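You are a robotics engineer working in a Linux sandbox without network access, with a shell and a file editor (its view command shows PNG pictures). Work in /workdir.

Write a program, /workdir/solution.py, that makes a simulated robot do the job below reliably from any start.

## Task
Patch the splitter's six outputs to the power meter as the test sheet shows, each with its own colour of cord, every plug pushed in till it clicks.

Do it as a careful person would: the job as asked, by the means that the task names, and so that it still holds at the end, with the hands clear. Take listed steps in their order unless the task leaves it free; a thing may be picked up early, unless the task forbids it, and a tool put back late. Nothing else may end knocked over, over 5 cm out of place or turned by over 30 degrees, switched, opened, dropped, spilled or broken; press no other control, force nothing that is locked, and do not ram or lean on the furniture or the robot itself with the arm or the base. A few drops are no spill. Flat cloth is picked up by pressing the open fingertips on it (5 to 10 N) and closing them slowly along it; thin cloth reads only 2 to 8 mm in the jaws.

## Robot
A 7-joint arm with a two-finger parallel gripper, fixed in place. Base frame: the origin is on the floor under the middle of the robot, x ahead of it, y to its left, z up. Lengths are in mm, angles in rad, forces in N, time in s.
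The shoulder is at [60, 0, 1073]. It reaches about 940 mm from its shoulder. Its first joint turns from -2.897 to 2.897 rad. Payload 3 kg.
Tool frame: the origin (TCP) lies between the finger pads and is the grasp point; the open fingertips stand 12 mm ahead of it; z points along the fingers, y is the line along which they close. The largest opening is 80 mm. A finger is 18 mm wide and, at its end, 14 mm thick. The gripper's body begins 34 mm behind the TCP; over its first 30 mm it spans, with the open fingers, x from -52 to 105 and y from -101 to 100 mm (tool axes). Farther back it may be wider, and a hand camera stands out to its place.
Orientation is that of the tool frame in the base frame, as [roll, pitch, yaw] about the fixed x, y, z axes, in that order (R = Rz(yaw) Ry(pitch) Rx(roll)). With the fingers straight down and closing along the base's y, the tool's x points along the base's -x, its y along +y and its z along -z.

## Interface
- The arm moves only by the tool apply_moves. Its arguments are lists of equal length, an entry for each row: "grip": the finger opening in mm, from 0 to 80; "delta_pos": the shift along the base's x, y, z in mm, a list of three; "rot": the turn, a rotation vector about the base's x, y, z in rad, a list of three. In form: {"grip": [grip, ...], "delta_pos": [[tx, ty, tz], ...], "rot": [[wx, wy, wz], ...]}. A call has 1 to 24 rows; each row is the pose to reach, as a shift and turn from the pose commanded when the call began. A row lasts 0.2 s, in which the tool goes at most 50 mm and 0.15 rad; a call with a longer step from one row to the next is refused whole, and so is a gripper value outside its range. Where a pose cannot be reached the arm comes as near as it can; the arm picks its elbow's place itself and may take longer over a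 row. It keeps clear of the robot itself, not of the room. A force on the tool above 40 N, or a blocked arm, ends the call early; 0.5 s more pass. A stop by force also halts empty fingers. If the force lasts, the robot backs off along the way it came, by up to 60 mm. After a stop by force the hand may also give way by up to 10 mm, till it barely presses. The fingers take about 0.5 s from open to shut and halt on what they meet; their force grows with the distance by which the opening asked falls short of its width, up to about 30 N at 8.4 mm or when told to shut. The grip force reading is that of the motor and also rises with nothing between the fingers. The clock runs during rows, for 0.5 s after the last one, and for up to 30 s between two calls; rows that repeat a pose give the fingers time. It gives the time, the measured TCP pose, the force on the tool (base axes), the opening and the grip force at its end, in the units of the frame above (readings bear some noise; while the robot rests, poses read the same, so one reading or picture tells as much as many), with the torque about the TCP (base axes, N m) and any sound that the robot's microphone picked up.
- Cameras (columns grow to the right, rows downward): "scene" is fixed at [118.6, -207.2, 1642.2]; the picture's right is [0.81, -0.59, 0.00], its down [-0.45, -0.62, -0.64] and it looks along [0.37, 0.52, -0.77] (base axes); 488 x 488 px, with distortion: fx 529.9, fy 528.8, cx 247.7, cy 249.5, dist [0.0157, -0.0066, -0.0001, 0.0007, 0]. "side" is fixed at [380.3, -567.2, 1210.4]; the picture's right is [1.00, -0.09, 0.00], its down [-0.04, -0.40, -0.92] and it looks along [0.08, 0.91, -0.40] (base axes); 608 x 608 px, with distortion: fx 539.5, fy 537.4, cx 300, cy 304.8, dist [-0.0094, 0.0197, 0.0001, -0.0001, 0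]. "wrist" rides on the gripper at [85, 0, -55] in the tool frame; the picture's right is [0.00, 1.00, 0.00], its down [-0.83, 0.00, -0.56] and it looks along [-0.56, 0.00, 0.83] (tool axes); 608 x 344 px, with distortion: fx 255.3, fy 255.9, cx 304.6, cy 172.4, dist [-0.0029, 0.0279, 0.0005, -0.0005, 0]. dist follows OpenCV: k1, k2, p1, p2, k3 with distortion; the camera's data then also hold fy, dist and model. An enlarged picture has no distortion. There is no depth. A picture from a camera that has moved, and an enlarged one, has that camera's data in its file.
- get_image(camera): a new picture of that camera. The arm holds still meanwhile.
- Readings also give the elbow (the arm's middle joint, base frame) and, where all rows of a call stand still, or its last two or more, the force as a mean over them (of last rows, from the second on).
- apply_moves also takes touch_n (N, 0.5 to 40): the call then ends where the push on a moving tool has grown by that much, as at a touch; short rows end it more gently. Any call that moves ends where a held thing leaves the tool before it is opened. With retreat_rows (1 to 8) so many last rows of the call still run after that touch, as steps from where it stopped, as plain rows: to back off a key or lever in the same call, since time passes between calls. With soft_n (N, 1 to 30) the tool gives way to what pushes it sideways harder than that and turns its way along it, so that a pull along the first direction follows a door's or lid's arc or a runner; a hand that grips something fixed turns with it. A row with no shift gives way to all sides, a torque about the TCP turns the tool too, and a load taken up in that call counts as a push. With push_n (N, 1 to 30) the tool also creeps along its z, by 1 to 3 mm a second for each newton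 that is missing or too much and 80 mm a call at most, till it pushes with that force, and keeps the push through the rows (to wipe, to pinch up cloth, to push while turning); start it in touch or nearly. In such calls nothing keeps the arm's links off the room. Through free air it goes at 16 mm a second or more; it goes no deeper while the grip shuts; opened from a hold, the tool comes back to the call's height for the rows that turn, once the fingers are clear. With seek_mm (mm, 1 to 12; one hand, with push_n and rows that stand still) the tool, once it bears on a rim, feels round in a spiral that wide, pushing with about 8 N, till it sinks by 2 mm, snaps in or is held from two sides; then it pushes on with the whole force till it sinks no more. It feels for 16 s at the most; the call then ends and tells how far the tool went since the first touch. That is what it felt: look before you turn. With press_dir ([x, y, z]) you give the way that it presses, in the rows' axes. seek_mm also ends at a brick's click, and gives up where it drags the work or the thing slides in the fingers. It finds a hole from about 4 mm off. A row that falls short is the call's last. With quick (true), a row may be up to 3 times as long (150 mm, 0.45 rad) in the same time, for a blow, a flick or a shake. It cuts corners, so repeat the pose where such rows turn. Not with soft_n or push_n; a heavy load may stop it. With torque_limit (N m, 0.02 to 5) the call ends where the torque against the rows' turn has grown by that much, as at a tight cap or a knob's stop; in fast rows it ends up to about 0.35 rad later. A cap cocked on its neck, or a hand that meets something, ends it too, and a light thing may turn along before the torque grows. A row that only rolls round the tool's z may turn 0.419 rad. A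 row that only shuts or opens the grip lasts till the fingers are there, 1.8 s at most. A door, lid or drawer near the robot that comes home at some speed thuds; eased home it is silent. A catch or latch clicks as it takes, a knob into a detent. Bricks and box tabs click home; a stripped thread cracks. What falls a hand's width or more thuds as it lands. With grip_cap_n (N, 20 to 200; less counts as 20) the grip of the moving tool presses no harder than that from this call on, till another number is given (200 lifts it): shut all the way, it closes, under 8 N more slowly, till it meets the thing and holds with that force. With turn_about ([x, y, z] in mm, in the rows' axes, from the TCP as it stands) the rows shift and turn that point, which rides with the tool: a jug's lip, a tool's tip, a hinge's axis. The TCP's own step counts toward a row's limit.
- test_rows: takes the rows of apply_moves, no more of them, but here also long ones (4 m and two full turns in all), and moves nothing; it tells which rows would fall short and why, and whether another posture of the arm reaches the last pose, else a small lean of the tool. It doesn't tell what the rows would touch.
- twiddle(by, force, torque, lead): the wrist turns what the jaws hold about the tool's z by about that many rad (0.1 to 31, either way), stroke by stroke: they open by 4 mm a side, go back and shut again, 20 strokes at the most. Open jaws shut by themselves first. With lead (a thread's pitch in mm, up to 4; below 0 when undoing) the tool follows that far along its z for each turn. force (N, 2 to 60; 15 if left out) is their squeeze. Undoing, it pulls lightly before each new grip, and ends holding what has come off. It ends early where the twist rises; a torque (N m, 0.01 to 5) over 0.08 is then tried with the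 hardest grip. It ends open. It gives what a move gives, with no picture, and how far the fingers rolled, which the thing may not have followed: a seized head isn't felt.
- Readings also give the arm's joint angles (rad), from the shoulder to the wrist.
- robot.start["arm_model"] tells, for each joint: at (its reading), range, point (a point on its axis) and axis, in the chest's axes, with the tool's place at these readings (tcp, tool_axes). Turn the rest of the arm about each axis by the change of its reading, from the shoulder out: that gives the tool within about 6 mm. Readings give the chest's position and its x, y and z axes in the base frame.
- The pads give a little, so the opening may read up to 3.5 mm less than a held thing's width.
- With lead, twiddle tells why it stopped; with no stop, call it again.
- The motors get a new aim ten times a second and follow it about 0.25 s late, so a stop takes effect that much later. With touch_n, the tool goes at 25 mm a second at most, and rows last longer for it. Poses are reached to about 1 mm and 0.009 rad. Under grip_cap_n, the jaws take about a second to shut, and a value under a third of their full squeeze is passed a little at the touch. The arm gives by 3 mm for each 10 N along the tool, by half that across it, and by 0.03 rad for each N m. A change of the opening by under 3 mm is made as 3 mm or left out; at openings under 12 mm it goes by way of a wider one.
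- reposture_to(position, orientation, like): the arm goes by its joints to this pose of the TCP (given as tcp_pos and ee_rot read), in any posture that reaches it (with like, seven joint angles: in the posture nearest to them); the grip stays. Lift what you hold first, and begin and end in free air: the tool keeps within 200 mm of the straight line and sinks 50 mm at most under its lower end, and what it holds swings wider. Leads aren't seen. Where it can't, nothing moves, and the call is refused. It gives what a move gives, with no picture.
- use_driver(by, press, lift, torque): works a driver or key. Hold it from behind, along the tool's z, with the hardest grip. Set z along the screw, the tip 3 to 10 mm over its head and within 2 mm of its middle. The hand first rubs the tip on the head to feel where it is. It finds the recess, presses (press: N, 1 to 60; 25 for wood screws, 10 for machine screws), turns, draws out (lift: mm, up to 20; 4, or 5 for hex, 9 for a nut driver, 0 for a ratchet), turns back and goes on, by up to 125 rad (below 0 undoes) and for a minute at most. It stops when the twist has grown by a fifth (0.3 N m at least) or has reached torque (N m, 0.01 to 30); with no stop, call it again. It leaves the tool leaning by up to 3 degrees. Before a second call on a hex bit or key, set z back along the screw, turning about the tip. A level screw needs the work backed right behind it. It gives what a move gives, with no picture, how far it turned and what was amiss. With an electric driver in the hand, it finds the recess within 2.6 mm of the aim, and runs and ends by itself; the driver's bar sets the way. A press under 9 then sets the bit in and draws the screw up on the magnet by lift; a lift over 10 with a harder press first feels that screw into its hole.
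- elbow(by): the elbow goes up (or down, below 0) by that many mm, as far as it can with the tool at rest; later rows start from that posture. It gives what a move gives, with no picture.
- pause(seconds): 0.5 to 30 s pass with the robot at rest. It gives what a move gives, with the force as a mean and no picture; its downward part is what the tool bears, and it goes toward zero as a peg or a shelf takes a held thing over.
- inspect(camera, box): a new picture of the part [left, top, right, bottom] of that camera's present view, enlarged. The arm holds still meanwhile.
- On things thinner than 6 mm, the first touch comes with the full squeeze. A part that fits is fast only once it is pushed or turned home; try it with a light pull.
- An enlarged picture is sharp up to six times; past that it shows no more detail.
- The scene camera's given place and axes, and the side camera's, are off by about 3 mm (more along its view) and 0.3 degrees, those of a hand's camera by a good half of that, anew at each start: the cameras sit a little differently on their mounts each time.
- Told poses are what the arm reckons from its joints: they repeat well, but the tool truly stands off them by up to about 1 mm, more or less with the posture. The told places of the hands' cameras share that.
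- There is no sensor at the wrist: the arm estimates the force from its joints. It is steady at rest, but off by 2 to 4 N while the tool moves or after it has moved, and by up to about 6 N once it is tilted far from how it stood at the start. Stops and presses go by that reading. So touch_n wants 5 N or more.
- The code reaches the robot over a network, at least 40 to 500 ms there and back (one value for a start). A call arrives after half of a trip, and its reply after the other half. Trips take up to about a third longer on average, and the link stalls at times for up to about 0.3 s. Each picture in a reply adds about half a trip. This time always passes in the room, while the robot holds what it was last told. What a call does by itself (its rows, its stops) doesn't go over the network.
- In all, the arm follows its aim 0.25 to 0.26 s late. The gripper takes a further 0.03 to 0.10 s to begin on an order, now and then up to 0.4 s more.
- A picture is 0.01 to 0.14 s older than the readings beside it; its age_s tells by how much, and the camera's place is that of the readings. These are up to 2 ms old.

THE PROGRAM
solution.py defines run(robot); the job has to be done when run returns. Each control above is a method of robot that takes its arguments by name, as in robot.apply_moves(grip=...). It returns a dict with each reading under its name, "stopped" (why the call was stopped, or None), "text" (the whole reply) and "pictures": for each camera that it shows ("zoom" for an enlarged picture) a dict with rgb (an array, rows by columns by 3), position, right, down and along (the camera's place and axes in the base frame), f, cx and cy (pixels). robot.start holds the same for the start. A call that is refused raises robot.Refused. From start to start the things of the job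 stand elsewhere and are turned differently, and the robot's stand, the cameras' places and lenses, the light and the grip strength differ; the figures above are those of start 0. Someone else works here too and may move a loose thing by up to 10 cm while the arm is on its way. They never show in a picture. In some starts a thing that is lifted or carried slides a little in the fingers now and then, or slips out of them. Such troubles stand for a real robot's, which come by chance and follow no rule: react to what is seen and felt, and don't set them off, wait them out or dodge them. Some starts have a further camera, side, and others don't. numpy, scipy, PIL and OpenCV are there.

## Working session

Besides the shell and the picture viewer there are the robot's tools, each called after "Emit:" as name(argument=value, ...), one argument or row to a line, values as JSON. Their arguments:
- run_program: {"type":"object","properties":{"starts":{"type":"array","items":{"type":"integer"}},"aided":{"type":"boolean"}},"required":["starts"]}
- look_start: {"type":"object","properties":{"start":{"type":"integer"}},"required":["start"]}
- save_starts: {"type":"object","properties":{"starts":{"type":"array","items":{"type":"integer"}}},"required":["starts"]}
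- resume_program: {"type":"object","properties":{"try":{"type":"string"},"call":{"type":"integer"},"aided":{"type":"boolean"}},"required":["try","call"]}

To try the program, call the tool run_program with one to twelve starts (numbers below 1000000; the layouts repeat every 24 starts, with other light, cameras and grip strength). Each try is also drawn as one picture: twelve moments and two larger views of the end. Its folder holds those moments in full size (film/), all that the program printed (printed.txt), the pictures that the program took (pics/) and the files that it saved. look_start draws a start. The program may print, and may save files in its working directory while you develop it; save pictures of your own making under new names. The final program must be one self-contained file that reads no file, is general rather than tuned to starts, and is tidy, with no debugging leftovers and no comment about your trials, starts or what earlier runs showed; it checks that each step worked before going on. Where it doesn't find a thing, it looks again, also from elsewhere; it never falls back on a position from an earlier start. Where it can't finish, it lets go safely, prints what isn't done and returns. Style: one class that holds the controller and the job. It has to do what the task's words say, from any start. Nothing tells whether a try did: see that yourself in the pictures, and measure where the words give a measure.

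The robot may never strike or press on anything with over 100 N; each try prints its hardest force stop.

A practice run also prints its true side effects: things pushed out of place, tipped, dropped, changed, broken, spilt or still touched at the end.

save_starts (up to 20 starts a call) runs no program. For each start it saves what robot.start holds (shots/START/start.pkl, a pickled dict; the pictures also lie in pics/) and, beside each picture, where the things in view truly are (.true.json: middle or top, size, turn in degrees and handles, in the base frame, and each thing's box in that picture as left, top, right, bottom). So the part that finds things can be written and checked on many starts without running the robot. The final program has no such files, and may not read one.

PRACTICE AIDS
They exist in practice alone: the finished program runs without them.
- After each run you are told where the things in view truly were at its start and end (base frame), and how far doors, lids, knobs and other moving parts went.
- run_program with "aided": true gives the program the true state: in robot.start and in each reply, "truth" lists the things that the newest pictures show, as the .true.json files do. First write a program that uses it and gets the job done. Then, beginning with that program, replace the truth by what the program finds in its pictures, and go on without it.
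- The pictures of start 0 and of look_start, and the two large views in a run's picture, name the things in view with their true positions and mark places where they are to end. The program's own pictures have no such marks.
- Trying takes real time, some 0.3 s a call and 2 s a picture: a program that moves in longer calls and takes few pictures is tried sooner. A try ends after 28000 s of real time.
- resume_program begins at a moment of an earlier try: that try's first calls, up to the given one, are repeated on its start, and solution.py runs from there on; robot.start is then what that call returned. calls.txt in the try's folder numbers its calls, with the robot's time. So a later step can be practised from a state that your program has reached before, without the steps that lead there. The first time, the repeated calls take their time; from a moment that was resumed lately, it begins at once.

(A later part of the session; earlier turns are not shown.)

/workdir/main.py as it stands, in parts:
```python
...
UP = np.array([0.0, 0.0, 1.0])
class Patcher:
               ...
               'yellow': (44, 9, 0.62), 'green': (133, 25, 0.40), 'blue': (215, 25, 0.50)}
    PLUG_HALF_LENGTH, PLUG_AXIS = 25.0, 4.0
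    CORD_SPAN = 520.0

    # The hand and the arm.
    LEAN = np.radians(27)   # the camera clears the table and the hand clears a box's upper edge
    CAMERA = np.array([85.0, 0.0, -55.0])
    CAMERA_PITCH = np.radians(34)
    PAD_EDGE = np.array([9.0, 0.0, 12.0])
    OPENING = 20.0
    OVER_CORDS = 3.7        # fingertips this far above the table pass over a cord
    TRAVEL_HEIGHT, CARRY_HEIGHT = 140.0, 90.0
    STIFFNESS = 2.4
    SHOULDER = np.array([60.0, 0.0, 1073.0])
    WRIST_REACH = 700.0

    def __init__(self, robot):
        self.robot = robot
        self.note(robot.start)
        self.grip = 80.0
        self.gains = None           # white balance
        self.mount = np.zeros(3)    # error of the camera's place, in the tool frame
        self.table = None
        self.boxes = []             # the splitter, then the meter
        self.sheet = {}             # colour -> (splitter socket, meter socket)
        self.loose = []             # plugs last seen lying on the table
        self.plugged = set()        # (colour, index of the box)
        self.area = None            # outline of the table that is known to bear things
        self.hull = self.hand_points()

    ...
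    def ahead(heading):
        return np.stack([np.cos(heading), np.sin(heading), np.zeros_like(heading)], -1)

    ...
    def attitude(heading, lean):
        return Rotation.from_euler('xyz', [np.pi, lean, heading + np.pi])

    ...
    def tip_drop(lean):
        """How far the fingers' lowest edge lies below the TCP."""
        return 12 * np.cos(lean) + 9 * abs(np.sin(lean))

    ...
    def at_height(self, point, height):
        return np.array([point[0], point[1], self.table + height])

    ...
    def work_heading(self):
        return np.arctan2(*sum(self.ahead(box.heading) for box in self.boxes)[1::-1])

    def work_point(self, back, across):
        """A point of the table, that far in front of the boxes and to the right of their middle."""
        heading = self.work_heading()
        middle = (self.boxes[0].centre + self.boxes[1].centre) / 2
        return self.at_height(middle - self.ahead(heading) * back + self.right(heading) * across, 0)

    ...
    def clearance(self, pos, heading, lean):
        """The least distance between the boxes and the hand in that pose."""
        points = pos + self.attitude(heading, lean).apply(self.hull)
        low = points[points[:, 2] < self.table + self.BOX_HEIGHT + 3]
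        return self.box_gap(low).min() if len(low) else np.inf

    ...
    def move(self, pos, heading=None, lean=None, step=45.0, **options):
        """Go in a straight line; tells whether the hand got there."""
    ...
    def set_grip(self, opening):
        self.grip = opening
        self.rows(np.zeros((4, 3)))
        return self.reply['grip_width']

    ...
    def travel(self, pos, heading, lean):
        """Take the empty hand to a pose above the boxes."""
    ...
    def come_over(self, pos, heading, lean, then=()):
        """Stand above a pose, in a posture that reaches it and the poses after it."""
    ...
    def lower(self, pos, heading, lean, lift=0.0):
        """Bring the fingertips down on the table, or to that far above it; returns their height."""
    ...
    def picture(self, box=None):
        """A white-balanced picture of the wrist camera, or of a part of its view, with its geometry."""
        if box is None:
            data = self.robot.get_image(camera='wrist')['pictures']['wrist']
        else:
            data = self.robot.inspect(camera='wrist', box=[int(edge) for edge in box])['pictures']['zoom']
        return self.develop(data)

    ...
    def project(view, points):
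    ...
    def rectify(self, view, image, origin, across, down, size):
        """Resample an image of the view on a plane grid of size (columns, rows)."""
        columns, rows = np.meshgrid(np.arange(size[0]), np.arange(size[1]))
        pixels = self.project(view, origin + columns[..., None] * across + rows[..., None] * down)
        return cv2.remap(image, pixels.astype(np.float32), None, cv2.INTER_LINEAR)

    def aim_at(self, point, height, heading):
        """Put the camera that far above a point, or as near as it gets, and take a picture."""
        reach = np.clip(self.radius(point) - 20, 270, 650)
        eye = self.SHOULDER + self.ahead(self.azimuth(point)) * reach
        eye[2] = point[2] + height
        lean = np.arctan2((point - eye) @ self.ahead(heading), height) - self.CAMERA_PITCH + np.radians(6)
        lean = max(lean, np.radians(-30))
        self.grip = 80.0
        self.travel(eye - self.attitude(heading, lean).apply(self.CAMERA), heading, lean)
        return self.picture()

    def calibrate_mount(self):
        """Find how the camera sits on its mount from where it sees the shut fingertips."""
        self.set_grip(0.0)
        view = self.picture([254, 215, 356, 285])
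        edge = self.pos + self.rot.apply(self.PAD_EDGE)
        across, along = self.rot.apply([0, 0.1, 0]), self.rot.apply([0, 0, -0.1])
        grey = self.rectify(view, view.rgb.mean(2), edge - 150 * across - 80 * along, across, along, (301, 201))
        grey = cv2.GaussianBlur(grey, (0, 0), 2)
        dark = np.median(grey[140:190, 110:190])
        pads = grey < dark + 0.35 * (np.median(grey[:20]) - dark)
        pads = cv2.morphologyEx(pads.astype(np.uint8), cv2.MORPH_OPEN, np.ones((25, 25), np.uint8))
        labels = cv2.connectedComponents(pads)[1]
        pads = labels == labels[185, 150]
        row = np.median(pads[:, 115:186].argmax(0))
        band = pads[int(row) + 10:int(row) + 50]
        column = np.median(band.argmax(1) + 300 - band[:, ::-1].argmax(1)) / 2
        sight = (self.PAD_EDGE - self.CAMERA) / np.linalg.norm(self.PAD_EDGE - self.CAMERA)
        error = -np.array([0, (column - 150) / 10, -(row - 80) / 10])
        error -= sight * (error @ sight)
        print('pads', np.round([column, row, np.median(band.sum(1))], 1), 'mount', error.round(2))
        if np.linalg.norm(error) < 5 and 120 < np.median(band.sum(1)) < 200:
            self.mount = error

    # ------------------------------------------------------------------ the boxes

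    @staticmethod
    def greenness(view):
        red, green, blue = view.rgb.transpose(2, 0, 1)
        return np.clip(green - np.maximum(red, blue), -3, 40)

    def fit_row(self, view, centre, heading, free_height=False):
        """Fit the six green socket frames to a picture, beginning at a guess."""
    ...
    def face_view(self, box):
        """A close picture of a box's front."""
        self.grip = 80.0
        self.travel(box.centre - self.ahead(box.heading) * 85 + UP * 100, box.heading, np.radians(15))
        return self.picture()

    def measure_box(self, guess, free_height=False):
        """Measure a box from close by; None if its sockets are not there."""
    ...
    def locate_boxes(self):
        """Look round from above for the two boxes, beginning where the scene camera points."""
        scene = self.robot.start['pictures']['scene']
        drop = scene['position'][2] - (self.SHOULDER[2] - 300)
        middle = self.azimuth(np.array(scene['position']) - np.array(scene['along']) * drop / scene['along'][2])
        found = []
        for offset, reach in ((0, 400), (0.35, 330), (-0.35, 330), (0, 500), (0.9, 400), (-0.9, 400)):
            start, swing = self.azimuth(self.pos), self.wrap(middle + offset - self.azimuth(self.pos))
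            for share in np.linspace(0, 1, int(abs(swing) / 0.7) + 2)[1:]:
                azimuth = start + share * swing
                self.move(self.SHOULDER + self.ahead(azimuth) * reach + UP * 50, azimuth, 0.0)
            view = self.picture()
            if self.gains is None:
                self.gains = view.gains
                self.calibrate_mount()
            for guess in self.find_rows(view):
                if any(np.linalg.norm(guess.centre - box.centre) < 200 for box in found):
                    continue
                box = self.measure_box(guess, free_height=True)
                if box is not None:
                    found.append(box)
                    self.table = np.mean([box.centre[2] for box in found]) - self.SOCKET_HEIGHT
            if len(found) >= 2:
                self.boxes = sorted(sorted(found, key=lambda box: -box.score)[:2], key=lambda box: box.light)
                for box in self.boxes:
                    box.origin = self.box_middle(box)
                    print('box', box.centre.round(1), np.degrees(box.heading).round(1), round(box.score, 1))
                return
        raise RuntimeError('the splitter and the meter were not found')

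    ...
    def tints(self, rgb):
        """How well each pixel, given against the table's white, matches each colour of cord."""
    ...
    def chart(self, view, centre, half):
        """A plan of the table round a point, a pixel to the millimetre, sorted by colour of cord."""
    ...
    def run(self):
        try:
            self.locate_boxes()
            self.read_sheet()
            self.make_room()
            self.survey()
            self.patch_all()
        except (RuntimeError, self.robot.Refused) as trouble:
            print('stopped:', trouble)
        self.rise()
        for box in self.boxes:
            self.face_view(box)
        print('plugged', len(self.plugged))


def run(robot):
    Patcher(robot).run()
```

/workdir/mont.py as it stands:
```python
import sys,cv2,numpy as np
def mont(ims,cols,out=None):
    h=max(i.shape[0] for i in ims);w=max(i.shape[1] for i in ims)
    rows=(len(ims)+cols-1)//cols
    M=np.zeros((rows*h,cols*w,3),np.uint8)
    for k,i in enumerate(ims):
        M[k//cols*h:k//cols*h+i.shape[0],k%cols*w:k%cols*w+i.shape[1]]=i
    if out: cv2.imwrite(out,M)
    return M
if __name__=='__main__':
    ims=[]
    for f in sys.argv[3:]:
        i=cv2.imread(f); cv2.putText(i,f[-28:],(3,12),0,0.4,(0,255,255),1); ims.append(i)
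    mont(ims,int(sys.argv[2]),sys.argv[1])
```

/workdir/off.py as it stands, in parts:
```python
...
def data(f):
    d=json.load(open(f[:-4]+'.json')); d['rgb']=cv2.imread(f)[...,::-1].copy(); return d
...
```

View /workdir/v/a.png

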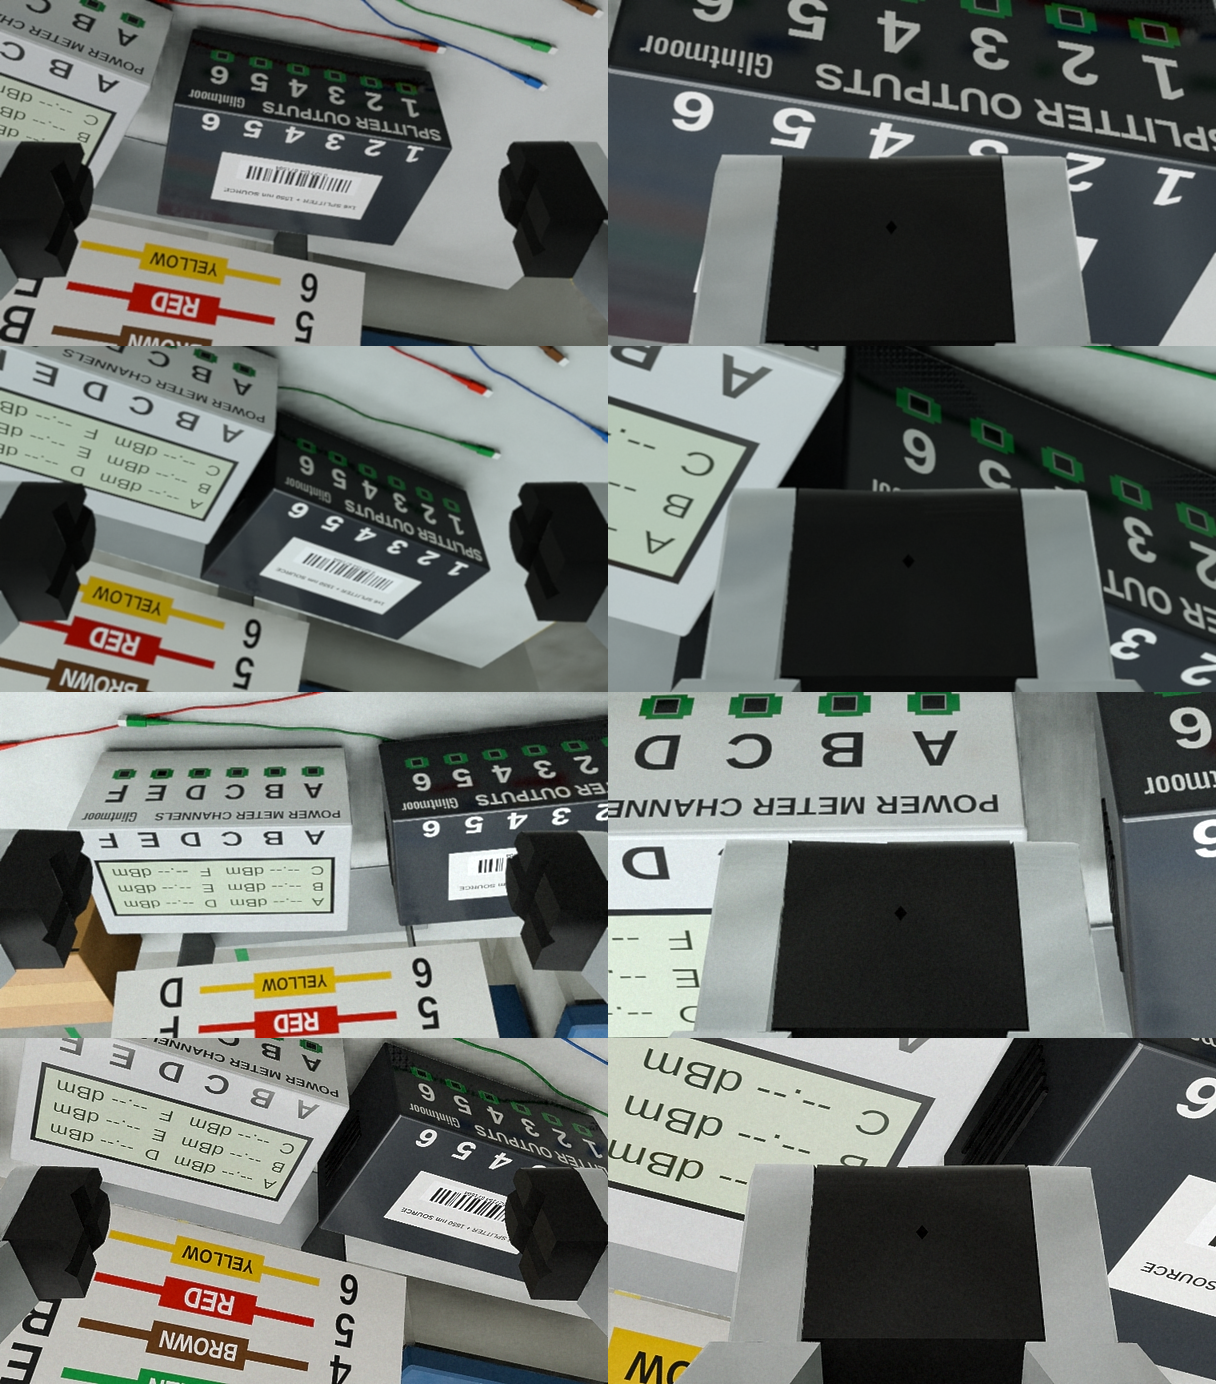

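```bash
cd /workdir; cat > t4.py <<'E'
import glob,cv2,numpy as np,off,re,json
from scipy.spatial.transform import Rotation
T=np.array([[0,1,0],[-.829,0,-.559],[-.559,0,.829]])
rows=[]
for s in (2,14,20,4,25,27,29,30,31,32,33,34):
    d=f'runs/022_start{s}'
    f=sorted(glob.glob(d+'/pics/*zoom.png'))[1]; D=off.data(f)
    g=cv2.GaussianBlur(D['rgb'].mean(2).astype(np.float32),(0,0),1.0)
    gx=np.gradient(g,axis=1); gy=np.gradient(g,axis=0)
    def peak(v,lo):
        i=v.argmax(); w=v[max(i-3,0):i+4]; w=np.maximum(w-0.3*w.max(),0); return lo+max(i-3,0)+(w*np.arange(len(w))).sum()/w.sum()
    ys=np.arange(175,235)
    L=[peak(-gx[y,140:240],140) for y in ys]; R=[peak(gx[y,360:460],360) for y in ys]
    l=np.polyfit(ys,L,1); r=np.polyfit(ys,R,1)
    lo,hi=int(np.polyval(l,150)),int(np.polyval(r,150))
    e=np.minimum(np.abs(gy[110:175,lo-45:hi+45]),10).mean(1); top=peak(e,110)
    y=top+60; a,b=np.polyval(l,y),np.polyval(r,y)
    z=np.mean([float(m) for m in re.findall(r'box \[ *\S+ +\S+ +(\S+?) *\]',open(d+'/printed.txt').read())])-782
    ray=np.array([((a+b)/2-D['cx'])/D['f'],(top-D['cy'])/D['f'],1]); wid=(b-a)/D['f']
    rows.append([s,*ray[:2],wid,z]); print(s,round(top,1),round(a,1),round(b,1),np.round(ray[:2],4),round(wid,4),round(z,2),D['f'])
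A=np.array(rows); print(A.mean(0))
W=15.3
for W in (15.3,):
    d=W/A[:,3]; cam=-(np.c_[A[:,1:3],np.ones(12)]*d[:,None])@T
    print('nominal edge',(np.array([85,0,-55])-cam.mean(0)).round(2),d.mean())
    m=cam-cam.mean(0)
    dz=Rotation.from_euler('xyz',[np.pi,np.radians(15),np.pi]).apply(m)[:,2]
    print(np.c_[A[:,0],m,dz,A[:,4],A[:,4]+dz].round(2))
E
python3 t4.py
```

```text
2 157.0 168.4 398.2 [-0.0147  0.2904] 0.1816 1.35 1265.3
14 142.4 182.7 418.0 [-0.0012  0.2788] 0.1859 1.75 1265.3
20 149.5 174.5 410.3 [-0.0075  0.2844] 0.1864 1.45 1265.3
4 164.2 170.4 399.8 [-0.0133  0.2961] 0.1813 1.6 1265.3
25 122.8 189.2 422.9 [0.0033 0.2633] 0.1847 -0.8 1265.3
27 127.5 201.6 426.3 [0.0095 0.2671] 0.1776 -1.7 1265.3
29 128.1 187.1 409.3 [-0.0029  0.2675] 0.1756 -1.85 1265.3
30 132.0 201.6 431.1 [0.0114 0.2706] 0.1814 -0.55 1265.3
31 123.8 198.7 421.9 [0.0067 0.2641] 0.1764 -1.8 1265.3
32 127.3 184.3 418.9 [-2.000e-04  2.669e-01] 0.1855 0.5 1265.3
33 139.4 189.0 419.9 [0.002  0.2765] 0.1825 1.9 1265.3
34 145.5 208.4 437.9 [0.0168 0.2813] 0.1813 -0.3 1265.3
[2.34166667e+01 8.18199538e-04 2.75581133e-01 1.81677583e-01
 1.29166667e-01]
nominal edge [18.66  0.07  1.86] 84.2463241655317
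[[ 2.00e+00  1.04e+00  1.31e+00  7.00e-01 -9.40e-01  1.35e+00  4.10e-01]
 [ 1.40e+01 -1.32e+00  1.70e-01  1.48e+00 -1.09e+00  1.75e+00  6.60e-01]
 [ 2.00e+01 -1.10e+00  6.90e-01  1.87e+00 -1.52e+00  1.45e+00 -7.00e-02]
 [ 4.00e+00  1.56e+00  1.20e+00  8.70e-01 -1.24e+00  1.60e+00  3.60e-01]
 [ 2.50e+01 -1.93e+00 -2.00e-01  3.70e-01  1.40e-01 -8.00e-01 -6.60e-01]
 [ 2.70e+01  8.80e-01 -7.50e-01 -1.68e+00  1.39e+00 -1.70e+00 -3.10e-01]
 [ 2.90e+01  1.69e+00  3.30e-01 -2.33e+00  1.82e+00 -1.85e+00 -3.00e-02]
 [ 3.00e+01 -2.60e-01 -8.90e-01 -3.10e-01  3.60e-01 -5.50e-01 -1.90e-01]
 [ 3.10e+01  1.14e+00 -5.10e-01 -2.23e+00  1.86e+00 -1.80e+00  6.00e-02]
 [ 3.20e+01 -1.97e+00  9.00e-02  7.80e-01 -2.40e-01  5.00e-01  2.60e-01]
 [ 3.30e+01 -2.40e-01 -1.00e-01  3.10e-01 -2.40e-01  1.90e+00  1.66e+00]
 [ 3.40e+01  5.10e-01 -1.34e+00  1.80e-01 -3.00e-01 -3.00e-01 -6.00e-01]]
```

```bash
cd /workdir; python3 - <<'E'
s=open('main.py').read()
a=s.index('    def calibrate_mount(self):'); b=s.index('    # ------------------------------------------------------------------ the boxes')
s=s[:a]+'''    def calibrate_mount(self):
        """Find how the camera sits on its mount from how it sees the shut pads against the table."""
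        self.aim_at(self.work_point(230, 0), 250, self.work_heading(), opening=0.0)
        view = self.picture([244, 215, 366, 285])
        edge = self.pos + self.rot.apply(self.PAD_EDGE)
        across, down, along = view.axes
        grey = self.rectify(view, view.rgb.mean(2), edge - 15 * across - 5 * down, across / 10, down / 10, (301, 141))
        by_row, by_column = np.gradient(cv2.GaussianBlur(grey, (0, 0), 1.5))

        def peak(profile):
            weights = np.maximum(profile - 0.5 * profile.max(), 0)
            weights[abs(np.arange(len(profile)) - profile.argmax()) > 5] = 0
            return np.average(np.arange(len(profile)), weights=weights)

        top = peak(np.median(-by_row[:90, 100:200], axis=1))
        band = by_column[int(top) + 36:int(top) + 57].mean(0)
        left, right = peak(-band[:150]), 150 + peak(band[150:])
        sight = edge - view.eye + across * ((left + right) / 2 - 150) / 10 + down * (top - 50) / 10
        error = edge - sight * self.PAD_WIDTH / ((right - left) / 10) - view.eye
        print('pads', np.round([top, left, right], 1), 'mount', self.rot.inv().apply(error).round(2))
        if np.linalg.norm(error) < 7:
            self.mount = self.rot.inv().apply(error)
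            for box in self.boxes:
                box.centre = box.centre + self.attitude(box.heading, self.FACE_LEAN).apply(self.mount)
            self.table = np.mean([box.centre[2] for box in self.boxes]) - self.SOCKET_HEIGHT
        print('table', round(self.table, 2))

'''+s[b:]
s=s.replace("    PAD_EDGE = np.array([9.0, 0.0, 12.0])\n","    PAD_EDGE, PAD_WIDTH = np.array([7.8, 0.0, 11.2]), 17.8\n    FACE_LEAN = np.radians(15)\n")
s=s.replace("box.heading, np.radians(15))","box.heading, self.FACE_LEAN)")
s=s.replace("def aim_at(self, point, height, heading):","def aim_at(self, point, height, heading, opening=80.0):")
s=s.replace("""        self.grip = 80.0
        self.travel(eye -""","""        self.grip = opening
        self.travel(eye -""")
s=s.replace("""                self.gains = view.gains
                self.calibrate_mount()
""","""                self.gains = view.gains
""")
s=s.replace("""            self.locate_boxes()
""","""            self.locate_boxes()
            self.calibrate_mount()
""")
open('main.py','w').write(s)
E
cat > mk.py <<'E'
import sys
s=open('/workdir/main.py').read(); s=s[:s.index('\ndef run(robot):')]
open('/workdir/solution.py','w').write(s+'\n'+open(sys.argv[1]).read())
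E
cat > exp2.py <<'E'

def run(robot):
    P = Patcher(robot)
    P.locate_boxes()
    P.calibrate_mount()
    h = P.boxes[1].heading
    pos = P.at_height(np.array([553., 230, 0]), P.tip_drop(P.LEAN))
    P.grip = 0.0
    P.come_over(pos, h, P.LEAN)
    print('height', P.lower(pos, h, P.LEAN))
    start = P.pos + UP * 1.0
    for k in range(1, 6):
        ok = P.move(start - P.ahead(h) * 40 * k, step=20, touch_n=12)
        print(k, ok, P.pos.round(1), P.force, P.reply['stopped'])
    P.move(P.pos + P.ahead(h) * 4 + UP * 12)
    P.aim_at(P.work_point(100, -250), 300, P.work_heading())
    P.aim_at(P.work_point(100, 50), 300, P.work_heading())
E
python3 mk.py exp2.py
```

```text
(no output)
```

Emit:
run_program(
  starts=[4],
)

```text
start 4: the program ran to its end; ended at 37 s after 25 calls; force stops 2, the hardest at 50 N; side effects: none; picture: runs/023_start4/film.png
truly, at the start (base frame, mm): blue patch cord middle [430.0, 370.0, 742.0]; blue plug middle [417.0, 668.0, 744.0], turned 2.0 degrees; blue plug middle [442.0, 72.0, 744.0], turned -178.0 degrees; orange patch cord middle [328.0, 275.0, 742.0]; orange plug middle [313.0, 573.0, 744.0], turned 3.0 degrees; orange plug middle [344.0, -23.0, 744.0], turned -177.0 degrees; green patch cord middle [559.0, 355.0, 742.0]; green plug middle [602.0, 650.0, 744.0], turned -8.0 degrees; green plug middle [514.0, 60.0, 744.0], turned 173.0 degrees; brown patch cord middle [401.0, 265.0, 742.0]; brown plug middle [360.0, 560.0, 744.0], turned 8.0 degrees; brown plug middle [441.0, -31.0, 744.0], turned -172.0 degrees; red patch cord middle [518.0, 209.0, 742.0]; red plug middle [480.0, 505.0, 744.0], turned 8.0 degrees; red plug middle [563.0, -86.0, 744.0], turned -172.0 degrees; yellow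 patch cord middle [352.0, 395.0, 742.0]
truly, at the end (base frame, mm): blue patch cord middle [430.0, 370.0, 742.0]; blue plug middle [417.0, 668.0, 744.0], turned 2.0 degrees; blue plug middle [442.0, 72.0, 744.0], turned -178.0 degrees; orange patch cord middle [328.0, 275.0, 742.0]; orange plug middle [313.0, 573.0, 744.0], turned 3.0 degrees; orange plug middle [344.0, -23.0, 744.0], turned -177.0 degrees; green patch cord middle [559.0, 355.0, 742.0]; green plug middle [602.0, 650.0, 744.0], turned -8.0 degrees; green plug middle [514.0, 60.0, 744.0], turned 173.0 degrees; brown patch cord middle [401.0, 265.0, 742.0]; brown plug middle [360.0, 560.0, 744.0], turned 8.0 degrees; brown plug middle [441.0, -31.0, 744.0], turned -172.0 degrees; red patch cord middle [518.0, 209.0, 742.0]; red plug middle [480.0, 505.0, 744.0], turned 8.0 degrees; red plug middle [563.0, -86.0, 744.0], turned -172.0 degrees; yellow patch cord middle [352.0, 395.0, 742.0]
box [558.  443.1 784.1] 4.0 25.8
box [576.  164.7 783.6] -2.6 24.6
pads [ 78.9  47.9 226.5] mount [2.13 1.28 1.84]
table 739.53
height 33.29327077649464
1 True [515.8 233.1 788.3] [ 1.2 -0.1 -1.2] None
2 True [475.9 236.2 788.6] [ 0.   0.2 -1.2] None
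3 True [436.3 237.8 788.9] [ 1.3 -0.2 -1.3] None
4 True [396.1 239.6 788.6] [ 1.6 -0.2 -1.4] None
5 True [355.9 240.2 788.8] [ 0.9 -0.3 -1.4] None
```

```bash
cd /workdir; sed -i 's/\[553., 230, 0\]/[548., 225, 0]/' exp2.py; python3 mk.py exp2.py
```

```text
(no output)
```

Emit:
run_program(
  starts=[4],
)

```text
start 4: the program ran to its end; ended at 39 s after 25 calls; force stops 0; side effects: none; picture: runs/024_start4/film.png
truly, at the start (base frame, mm): blue patch cord middle [430.0, 370.0, 742.0]; blue plug middle [417.0, 668.0, 744.0], turned 2.0 degrees; blue plug middle [442.0, 72.0, 744.0], turned -178.0 degrees; orange patch cord middle [328.0, 275.0, 742.0]; orange plug middle [313.0, 573.0, 744.0], turned 3.0 degrees; orange plug middle [344.0, -23.0, 744.0], turned -177.0 degrees; green patch cord middle [559.0, 355.0, 742.0]; green plug middle [602.0, 650.0, 744.0], turned -8.0 degrees; green plug middle [514.0, 60.0, 744.0], turned 173.0 degrees; brown patch cord middle [401.0, 265.0, 742.0]; brown plug middle [360.0, 560.0, 744.0], turned 8.0 degrees; brown plug middle [441.0, -31.0, 744.0], turned -172.0 degrees; red patch cord middle [518.0, 209.0, 742.0]; red plug middle [480.0, 505.0, 744.0], turned 8.0 degrees; red plug middle [563.0, -86.0, 744.0], turned -172.0 degrees; yellow patch cord middle [352.0, 395.0, 742.0]
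truly, at the end (base frame, mm): blue patch cord middle [381.0, 375.0, 742.0]; blue plug middle [418.0, 665.0, 744.0], turned 2.0 degrees; blue plug middle [414.0, 104.0, 744.0], turned -139.0 degrees; orange patch cord middle [324.0, 275.0, 742.0]; orange plug middle [313.0, 573.0, 744.0], turned 3.0 degrees; orange plug middle [344.0, -23.0, 744.0], turned -177.0 degrees; green patch cord middle [449.0, 351.0, 742.0]; green plug middle [602.0, 594.0, 744.0], turned -12.0 degrees; green plug middle [419.0, 113.0, 744.0], turned -134.0 degrees; brown patch cord middle [364.0, 268.0, 742.0]; brown plug middle [360.0, 560.0, 744.0], turned 8.0 degrees; brown plug middle [435.0, -12.0, 744.0], turned -159.0 degrees; red patch cord middle [409.0, 232.0, 742.0]; red plug middle [473.0, 483.0, 744.0], turned -23.0 degrees; red plug middle [527.0, -8.0, 744.0], turned -143.0 degrees; yellow patch cord middle [342.0, 395.0, 742.0]
box [557.8 443.1 783.7] 4.0 26.1
box [576.2 164.7 783.6] -2.5 24.5
pads [ 78.3  45.1 223.6] mount [2.11 1.56 1.78]
table 739.38
height 1.2373620602991195
1 True [507.8 227.1 756.2] [ 1.3  0.  -1.2] None
2 True [468.1 229.2 756.8] [ 1.3  0.5 -1.1] None
3 True [428.  230.5 756.1] [ 1.5 -0.9 -1.5] None
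4 True [387.8 232.8 756.7] [ 1.2 -0.5 -1.1] None
5 True [348.3 234.6 756.7] [ 2.7  1.5 -1.1] None
```

```bash
cd /workdir; python3 - <<'E'
import glob,cv2
from mont import mont
fs=sorted(glob.glob('runs/024_start4/pics/*wrist.png'))[-2:]
mont([cv2.imread(f) for f in fs],2,'v/a.png')
E
```

```text
(no output)
```

View /workdir/v/a.png

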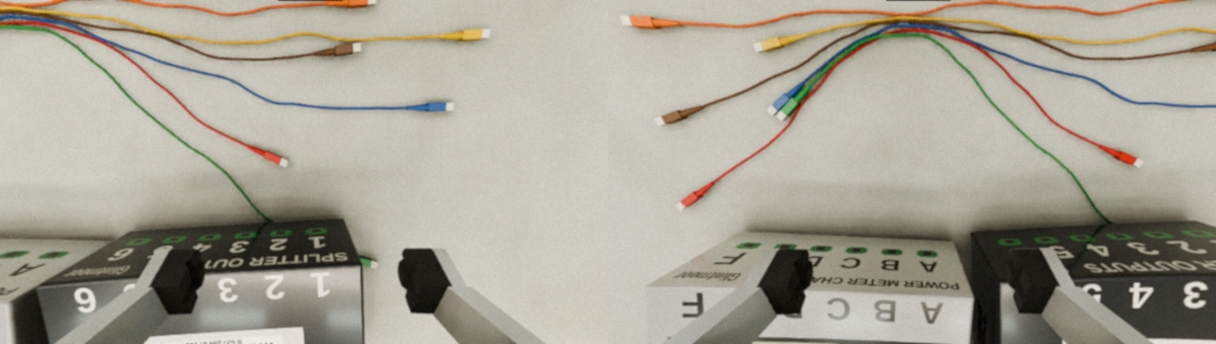

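```bash
cd /workdir; cat > exp2.py <<'E'

def run(robot):
    P = Patcher(robot)
    P.boxes = [SimpleNamespace(centre=np.array([559.5, 441.5, 782]), heading=np.radians(4)), SimpleNamespace(centre=np.array([577.7, 163.2, 782]), heading=np.radians(-2.5))]
    P.table = 740.0
    h = np.radians(-86)
    pos = P.at_height(np.array([440., 300, 0]), P.tip_drop(P.LEAN))
    P.grip = 0.0
    print(P.clearance(pos, h, P.LEAN), P.come_over(pos, h, P.LEAN))
    print('height', P.lower(pos, h, P.LEAN))
    start = P.pos + UP * 1.0
    for k in range(1, 6):
        ok = P.move(start - P.ahead(h) * 80 * k, step=20, touch_n=12)
        print(k, ok, P.pos.round(1), P.force, P.reply['stopped'])
    P.move(P.pos + P.ahead(h) * 4 + UP * 12)
    P.aim_at(P.work_point(60, -290), 300, P.work_heading(), 0.0)
    P.aim_at(P.work_point(40, -340), 220, P.work_heading() - 0.6, 0.0)
E
python3 mk.py exp2.py
```

```text
(no output)
```

Emit:
resume_program(
  try="runs/024_start4",
  call=25,
)

```text
start 4: the program ran to its end; ended at 69 s after 16 calls; force stops 0; side effects: none; picture: runs/025_start4/film.png
truly, at the start (base frame, mm): blue patch cord middle [430.0, 370.0, 742.0]; blue plug middle [417.0, 668.0, 744.0], turned 2.0 degrees; blue plug middle [442.0, 72.0, 744.0], turned -178.0 degrees; orange patch cord middle [328.0, 275.0, 742.0]; orange plug middle [313.0, 573.0, 744.0], turned 3.0 degrees; orange plug middle [344.0, -23.0, 744.0], turned -177.0 degrees; green patch cord middle [559.0, 355.0, 742.0]; green plug middle [602.0, 650.0, 744.0], turned -8.0 degrees; green plug middle [514.0, 60.0, 744.0], turned 173.0 degrees; brown patch cord middle [401.0, 265.0, 742.0]; brown plug middle [360.0, 560.0, 744.0], turned 8.0 degrees; brown plug middle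 [441.0, -31.0, 744.0], turned -172.0 degrees; red patch cord middle [518.0, 209.0, 742.0]; red plug middle [480.0, 505.0, 744.0], turned 8.0 degrees; red plug middle [563.0, -86.0, 744.0], turned -172.0 degrees; yellow patch cord middle [352.0, 395.0, 742.0]
truly, at the end (base frame, mm): blue patch cord middle [374.0, 378.0, 742.0]; blue plug middle [418.0, 670.0, 744.0], turned -4.0 degrees; blue plug middle [413.0, 102.0, 744.0], turned -140.0 degrees; orange patch cord middle [324.0, 275.0, 742.0]; orange plug middle [313.0, 573.0, 744.0], turned 3.0 degrees; orange plug middle [344.0, -23.0, 744.0], turned -177.0 degrees; green patch cord middle [449.0, 458.0, 742.0]; green plug middle [602.0, 594.0, 744.0], turned -13.0 degrees; green plug middle [417.0, 214.0, 744.0], turned 180.0 degrees; brown patch cord middle [364.0, 268.0, 742.0]; brown plug middle [360.0, 560.0, 744.0], turned 8.0 degrees; brown plug middle [435.0, -12.0, 744.0], turned -159.0 degrees; red patch cord middle [419.0, 315.0, 742.0]; red plug middle [452.0, 586.0, 744.0], turned -51.0 degrees; red plug middle [504.0, 33.0, 744.0], turned -156.0 degrees; yellow patch cord middle [342.0, 395.0, 742.0]
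28.079445040842696 True
height -0.17799278791630968
1 True [434.5 379.9 755.7] [ 0.4 -0.9 -0.4] None
2 True [428.8 459.  755.3] [-0.6 -1.   0.7] None
3 True [423.9 539.4 755.8] [-0.7 -0.4  0.6] None
4 False [422.7 548.  756.2] [-1.  -0.6 -0.1] None
5 False [422.5 549.8 756.4] [-0.7 -0.9 -0.3] None
```

```bash
cd /workdir; python3 - <<'E'
import glob,cv2
from mont import mont
fs=sorted(glob.glob('runs/025_*/pics/*wrist.png'))[-2:]
mont([cv2.imread(f) for f in fs],2,'v/a.png')
E
```

```text
(no output)
```

View /workdir/v/a.png

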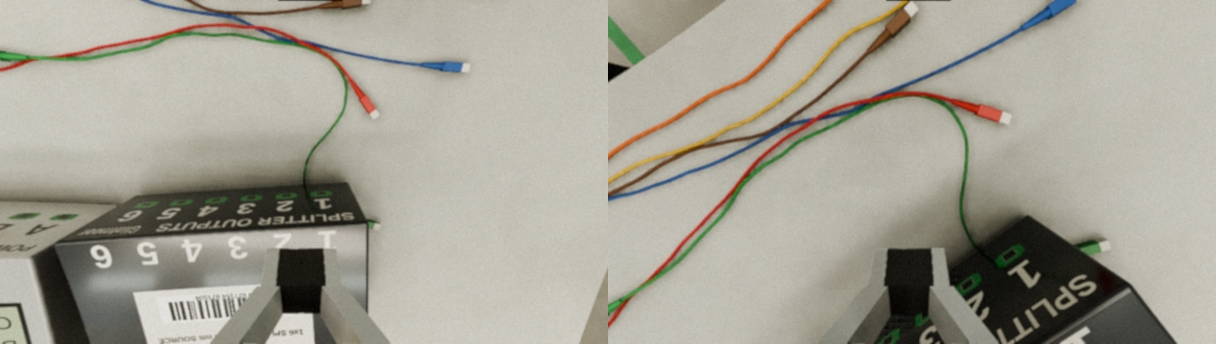

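```bash
cd /workdir; cat > exp2.py <<'E'

def run(robot):
    P = Patcher(robot)
    P.boxes = [SimpleNamespace(centre=np.array([559.5, 441.5, 782]), heading=np.radians(4)), SimpleNamespace(centre=np.array([577.7, 163.2, 782]), heading=np.radians(-2.5))]
    P.table = 740.0
    P.grip = 80.0
    for b, across, back in ((0, -105, 110), (1, 105, 140), (1, -105, 110)):
        box = P.boxes[b]
        pos = P.at_height(box.centre + P.right(box.heading) * across - P.ahead(box.heading) * back, 24)
        P.come_over(pos, box.heading, P.LEAN)
        P.move(pos, touch_n=6)
        v = P.picture()
        u = P.project(v, P.at_height(box.centre + P.right(box.heading) * across, 2))
        P.picture([u[0] - 55, u[1] - 30, u[0] + 55, u[1] + 30])
E
python3 mk.py exp2.py
```

```text
(no output)
```

Emit:
resume_program(
  try="runs/025_start4",
  call=41,
)

```text
start 4: the program ran to its end; ended at 98 s after 18 calls; force stops 0; side effects: none; picture: runs/026_start4/film.png
truly, at the start (base frame, mm): blue patch cord middle [430.0, 370.0, 742.0]; blue plug middle [417.0, 668.0, 744.0], turned 2.0 degrees; blue plug middle [442.0, 72.0, 744.0], turned -178.0 degrees; orange patch cord middle [328.0, 275.0, 742.0]; orange plug middle [313.0, 573.0, 744.0], turned 3.0 degrees; orange plug middle [344.0, -23.0, 744.0], turned -177.0 degrees; green patch cord middle [559.0, 355.0, 742.0]; green plug middle [602.0, 650.0, 744.0], turned -8.0 degrees; green plug middle [514.0, 60.0, 744.0], turned 173.0 degrees; brown patch cord middle [401.0, 265.0, 742.0]; brown plug middle [360.0, 560.0, 744.0], turned 8.0 degrees; brown plug middle [441.0, -31.0, 744.0], turned -172.0 degrees; red patch cord middle [518.0, 209.0, 742.0]; red plug middle [480.0, 505.0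, 744.0], turned 8.0 degrees; red plug middle [563.0, -86.0, 744.0], turned -172.0 degrees; yellow patch cord middle [352.0, 395.0, 742.0]
truly, at the end (base frame, mm): blue patch cord middle [374.0, 378.0, 742.0]; blue plug middle [418.0, 670.0, 744.0], turned -4.0 degrees; blue plug middle [413.0, 102.0, 744.0], turned -140.0 degrees; orange patch cord middle [324.0, 275.0, 742.0]; orange plug middle [313.0, 573.0, 744.0], turned 3.0 degrees; orange plug middle [344.0, -23.0, 744.0], turned -177.0 degrees; green patch cord middle [449.0, 458.0, 742.0]; green plug middle [602.0, 594.0, 744.0], turned -13.0 degrees; green plug middle [417.0, 214.0, 744.0], turned 180.0 degrees; brown patch cord middle [364.0, 268.0, 742.0]; brown plug middle [360.0, 560.0, 744.0], turned 8.0 degrees; brown plug middle [435.0, -12.0, 744.0], turned -159.0 degrees; red patch cord middle [419.0, 315.0, 742.0]; red plug middle [452.0, 586.0, 744.0], turned -51.0 degrees; red plug middle [504.0, 33.0, 744.0], turned -156.0 degrees; yellow patch cord middle [342.0, 395.0, 742.0]
```

```bash
cd /workdir; python3 - <<'E'
import glob,cv2,numpy as np
from mont import mont
fs=sorted(glob.glob('runs/026_*/pics/*zoom.png'))[-3:]
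mont([cv2.rotate((255*(cv2.imread(f)/255.)**0.5).astype(np.uint8),cv2.ROTATE_180) for f in fs],2,'v/a.png')
E
```

```text
(no output)
```

View /workdir/v/a.png

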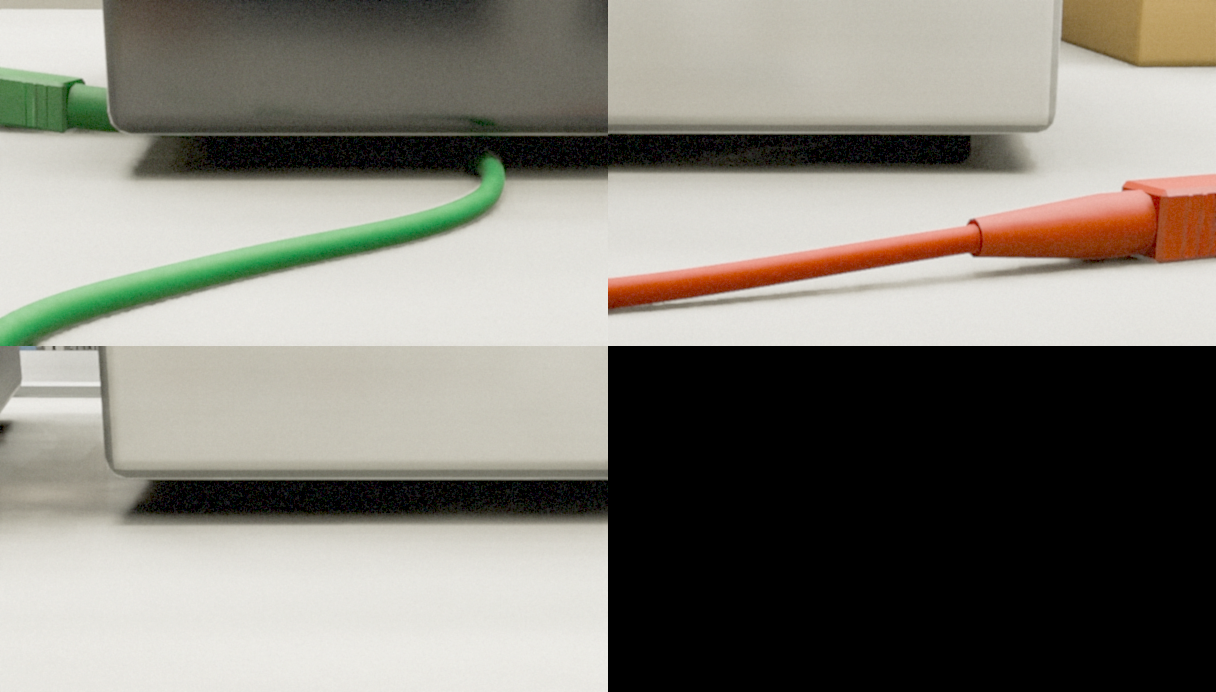

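```bash
cd /workdir; ls runs | tail -4; python3 - <<'E'
import glob,cv2,numpy as np,off
from types import SimpleNamespace as NS
P=off.mk(); P.table=740.; P.mount=np.array([2.1,1.5,1.8])
f=sorted(glob.glob('runs/025_*/pics/*wrist.png'))[-1]
v=off.see(P,f,0)
c=P.chart(v,np.array([500,540,740.]),200)
t=c.tints['green']
for x in range(420,550,10):
    row=t[150:280,x-300]; print(x,340+150+row.argmax(),row.max().round(2))
E
```

```text
023_start4
024_start4
025_start4
026_start4
420 558 0.13
430 565 0.55
440 568 0.68
450 568 0.62
460 567 0.62
470 563 0.56
480 556 0.57
490 548 0.66
500 539 0.5
510 531 0.62
520 527 0.58
530 524 0.36
540 523 0.42
```

```bash
cd /workdir; cat > exp2.py <<'E'

def run(robot):
    P = Patcher(robot)
    P.boxes = [SimpleNamespace(centre=np.array([559.5, 441.5, 782]), heading=np.radians(4)), SimpleNamespace(centre=np.array([577.7, 163.2, 782]), heading=np.radians(-2.5))]
    P.table = 740.0
    P.mount = np.array([2.1, 1.5, 1.8])
    h = np.radians(-25)
    pos = P.at_height(np.array([492., 546, 0]), P.tip_drop(P.LEAN))
    P.grip = 20.0
    print(P.clearance(pos, h, P.LEAN), P.come_over(pos, h, P.LEAN))
    print('height', P.lower(pos, h, P.LEAN))
    print(P.set_grip(0.0))
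    P.move(P.pos + UP * 4)
    P.move(P.pos + np.array([0, 60., 0]), np.radians(-5), step=10, touch_n=12)
    print(P.pos.round(1), P.force, P.reply['stopped'])
    P.picture()
    start = P.pos
    for k in range(1, 10):
        ok = P.move(start + np.array([-8., 5, 0]) * k, step=5, touch_n=14)
        print(k, ok, P.pos.round(1), P.force, P.reply['stopped'], P.reply['grip_width'])
    P.picture()
    P.set_grip(20.0)
    P.aim_at(P.work_point(40, -340), 220, P.work_heading() - 0.6, 0.0)
E
python3 mk.py exp2.py
```

```text
(no output)
```

Emit:
resume_program(
  try="runs/025_start4",
  call=41,
)

```text
start 4: the program ran to its end; ended at 103 s after 25 calls; force stops 0; side effects: none; picture: runs/027_start4/film.png
truly, at the start (base frame, mm): blue patch cord middle [430.0, 370.0, 742.0]; blue plug middle [417.0, 668.0, 744.0], turned 2.0 degrees; blue plug middle [442.0, 72.0, 744.0], turned -178.0 degrees; orange patch cord middle [328.0, 275.0, 742.0]; orange plug middle [313.0, 573.0, 744.0], turned 3.0 degrees; orange plug middle [344.0, -23.0, 744.0], turned -177.0 degrees; green patch cord middle [559.0, 355.0, 742.0]; green plug middle [602.0, 650.0, 744.0], turned -8.0 degrees; green plug middle [514.0, 60.0, 744.0], turned 173.0 degrees; brown patch cord middle [401.0, 265.0, 742.0]; brown plug middle [360.0, 560.0, 744.0], turned 8.0 degrees; brown plug middle [441.0, -31.0, 744.0], turned -172.0 degrees; red patch cord middle [518.0, 209.0, 742.0]; red plug middle [480.0, 505.0, 744.0], turned 8.0 degrees; red plug middle [563.0, -86.0, 744.0], turned -172.0 degrees; yellow patch cord middle [352.0, 395.0, 742.0]
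truly, at the end (base frame, mm): blue patch cord middle [370.0, 379.0, 742.0]; blue plug middle [413.0, 671.0, 744.0], turned -19.0 degrees; blue plug middle [413.0, 102.0, 744.0], turned -140.0 degrees; orange patch cord middle [324.0, 275.0, 742.0]; orange plug middle [313.0, 573.0, 744.0], turned 3.0 degrees; orange plug middle [344.0, -23.0, 744.0], turned -177.0 degrees; green patch cord middle [429.0, 481.0, 742.0]; green plug middle [527.0, 637.0, 744.0], turned -14.0 degrees; green plug middle [417.0, 214.0, 744.0], turned -179.0 degrees; brown patch cord middle [363.0, 268.0, 742.0]; brown plug middle [360.0, 560.0, 744.0], turned 8.0 degrees; brown plug middle [435.0, -13.0, 744.0], turned -159.0 degrees; red patch cord middle [418.0, 316.0, 742.0]; red plug middle [402.0, 610.0, 744.0], turned -10.0 degrees; red plug middle [504.0, 33.0, 744.0], turned -156.0 degrees; yellow patch cord middle [341.0, 395.0, 742.0]
29.324669220675723 True
height -0.2779927879163324
0.8
[499.2 593.6 757.3] [ 3.3 -2.2 -1.2] stopped in row 8: the force on the tool changed by as much as was asked; the commanded pose now lies on the row's line, as far along as the tool got
1 False [497.  593.5 757.2] [ 12.3 -10.2  -1.4] None 0.0
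2 True [481.5 604.6 756.6] [ 9.5 -9.3 -1. ] None 0.0
3 True [474.9 608.4 757.6] [ 9.1 -8.9 -1. ] None 0.0
4 True [467.7 614.  757.1] [ 8.3 -9.1 -0.9] None 0.0
5 True [458.8 618.3 757.1] [  9.5 -10.   -1.5] None 0.0
6 True [451.2 623.9 757.1] [  9.3 -10.1  -2.5] None 0.0
7 True [444.  628.4 757.3] [10.2 -9.6 -2.1] None 0.0
8 True [434.8 633.  757.4] [ 9.5 -8.6 -1.7] None 0.0
9 True [427.6 638.9 757.1] [ 8.9 -8.7 -2.1] None 0.0
```

```bash
cd /workdir; cat > last.py <<'E'
import glob,cv2,sys
from mont import mont
d=sorted(glob.glob('runs/*'))[-1] if len(sys.argv)<3 else glob.glob(f'runs/{sys.argv[2]}*')[0]
fs=[f for f in sorted(glob.glob(d+'/pics/*.png'),key=lambda f:int(f.split('/')[-1].split('_')[0])) if 'scene' not in f and 'side' not in f][-int(sys.argv[1]):]
ims=[cv2.resize(cv2.imread(f),(608,344)) for f in fs]
for i,f in zip(ims,fs): cv2.putText(i,f[-14:],(3,12),0,0.4,(0,255,255),1)
mont(ims,3 if len(ims)>4 else 2,'v/a.png')
E
python3 last.py 3
```

```text
(no output)
```

View /workdir/v/a.png

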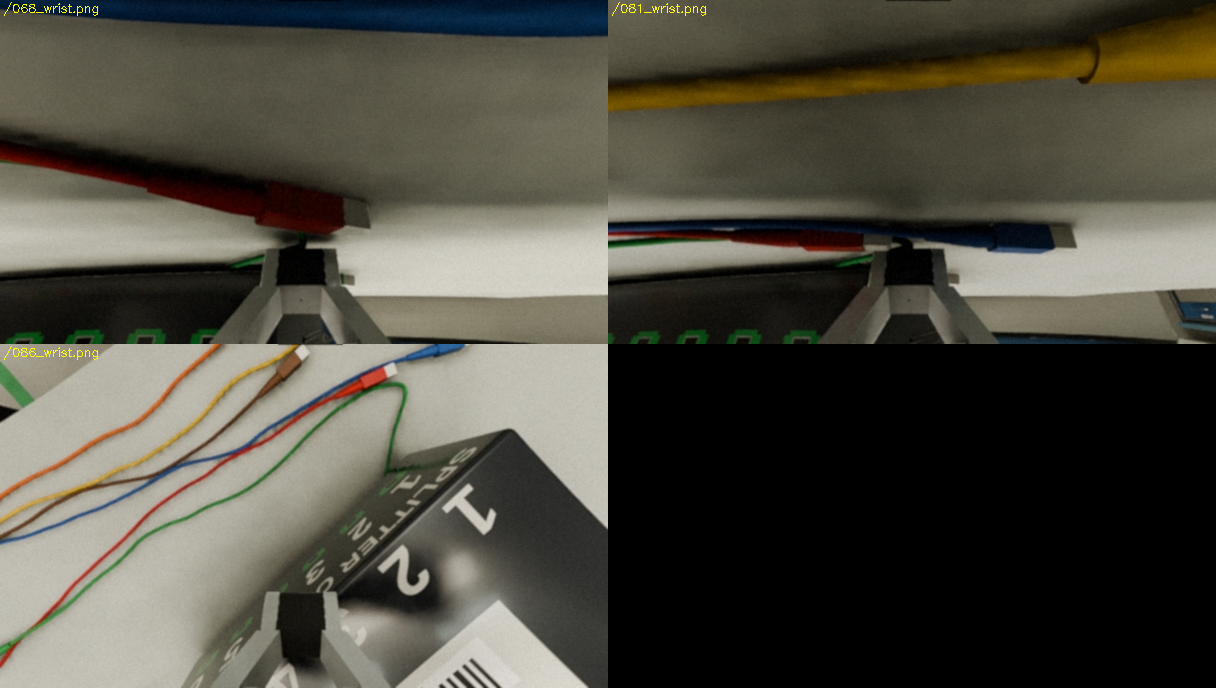

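```bash
cd /workdir; cat > exp2.py <<'E'

def run(robot):
    P = Patcher(robot)
    P.boxes = [SimpleNamespace(centre=np.array([559.5, 441.5, 782]), heading=np.radians(4)), SimpleNamespace(centre=np.array([577.7, 163.2, 782]), heading=np.radians(-2.5))]
    P.table = 740.0
    P.mount = np.array([2.1, 1.5, 1.8])
    box = P.boxes[0]
    h = box.heading
    fw = P.ahead(h)
    touch = P.at_height(box.centre + P.right(h) * -40 - fw * 14, 88 + 6.6)
    P.grip = 0.0
    P.come_over(touch - fw * 20, h, P.LEAN)
    P.move(touch - fw * 20)
    P.move(touch + fw * 5, step=3, touch_n=5)
    start = P.pos
    P.picture()
    for k in range(1, 9):
        P.move(start + fw * 5 * k + UP * min(4 * k, 12 + 0.7 * k), step=2)
        print(k, (P.pos - start).round(1), P.force, P.reply['stopped'], P.reply.get('heard'))
        if k in (2, 4, 8):
            v = P.picture()
    for k in range(1, 4):
        P.move(P.pos - UP * 6, step=2)
        print(k, (P.pos - start).round(1), P.force, P.reply['stopped'], P.reply.get('heard'))
    P.move(P.pos - fw * 30, step=5)
    print(P.reply.get('heard'))
    fit = P.measure_box(SimpleNamespace(centre=box.centre + fw * 25, heading=h))
    print(fit.centre, np.degrees(fit.heading))
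    P.aim_at(P.work_point(40, -340), 220, P.work_heading() - 0.6, 0.0)
E
python3 mk.py exp2.py
```

```text
(no output)
```

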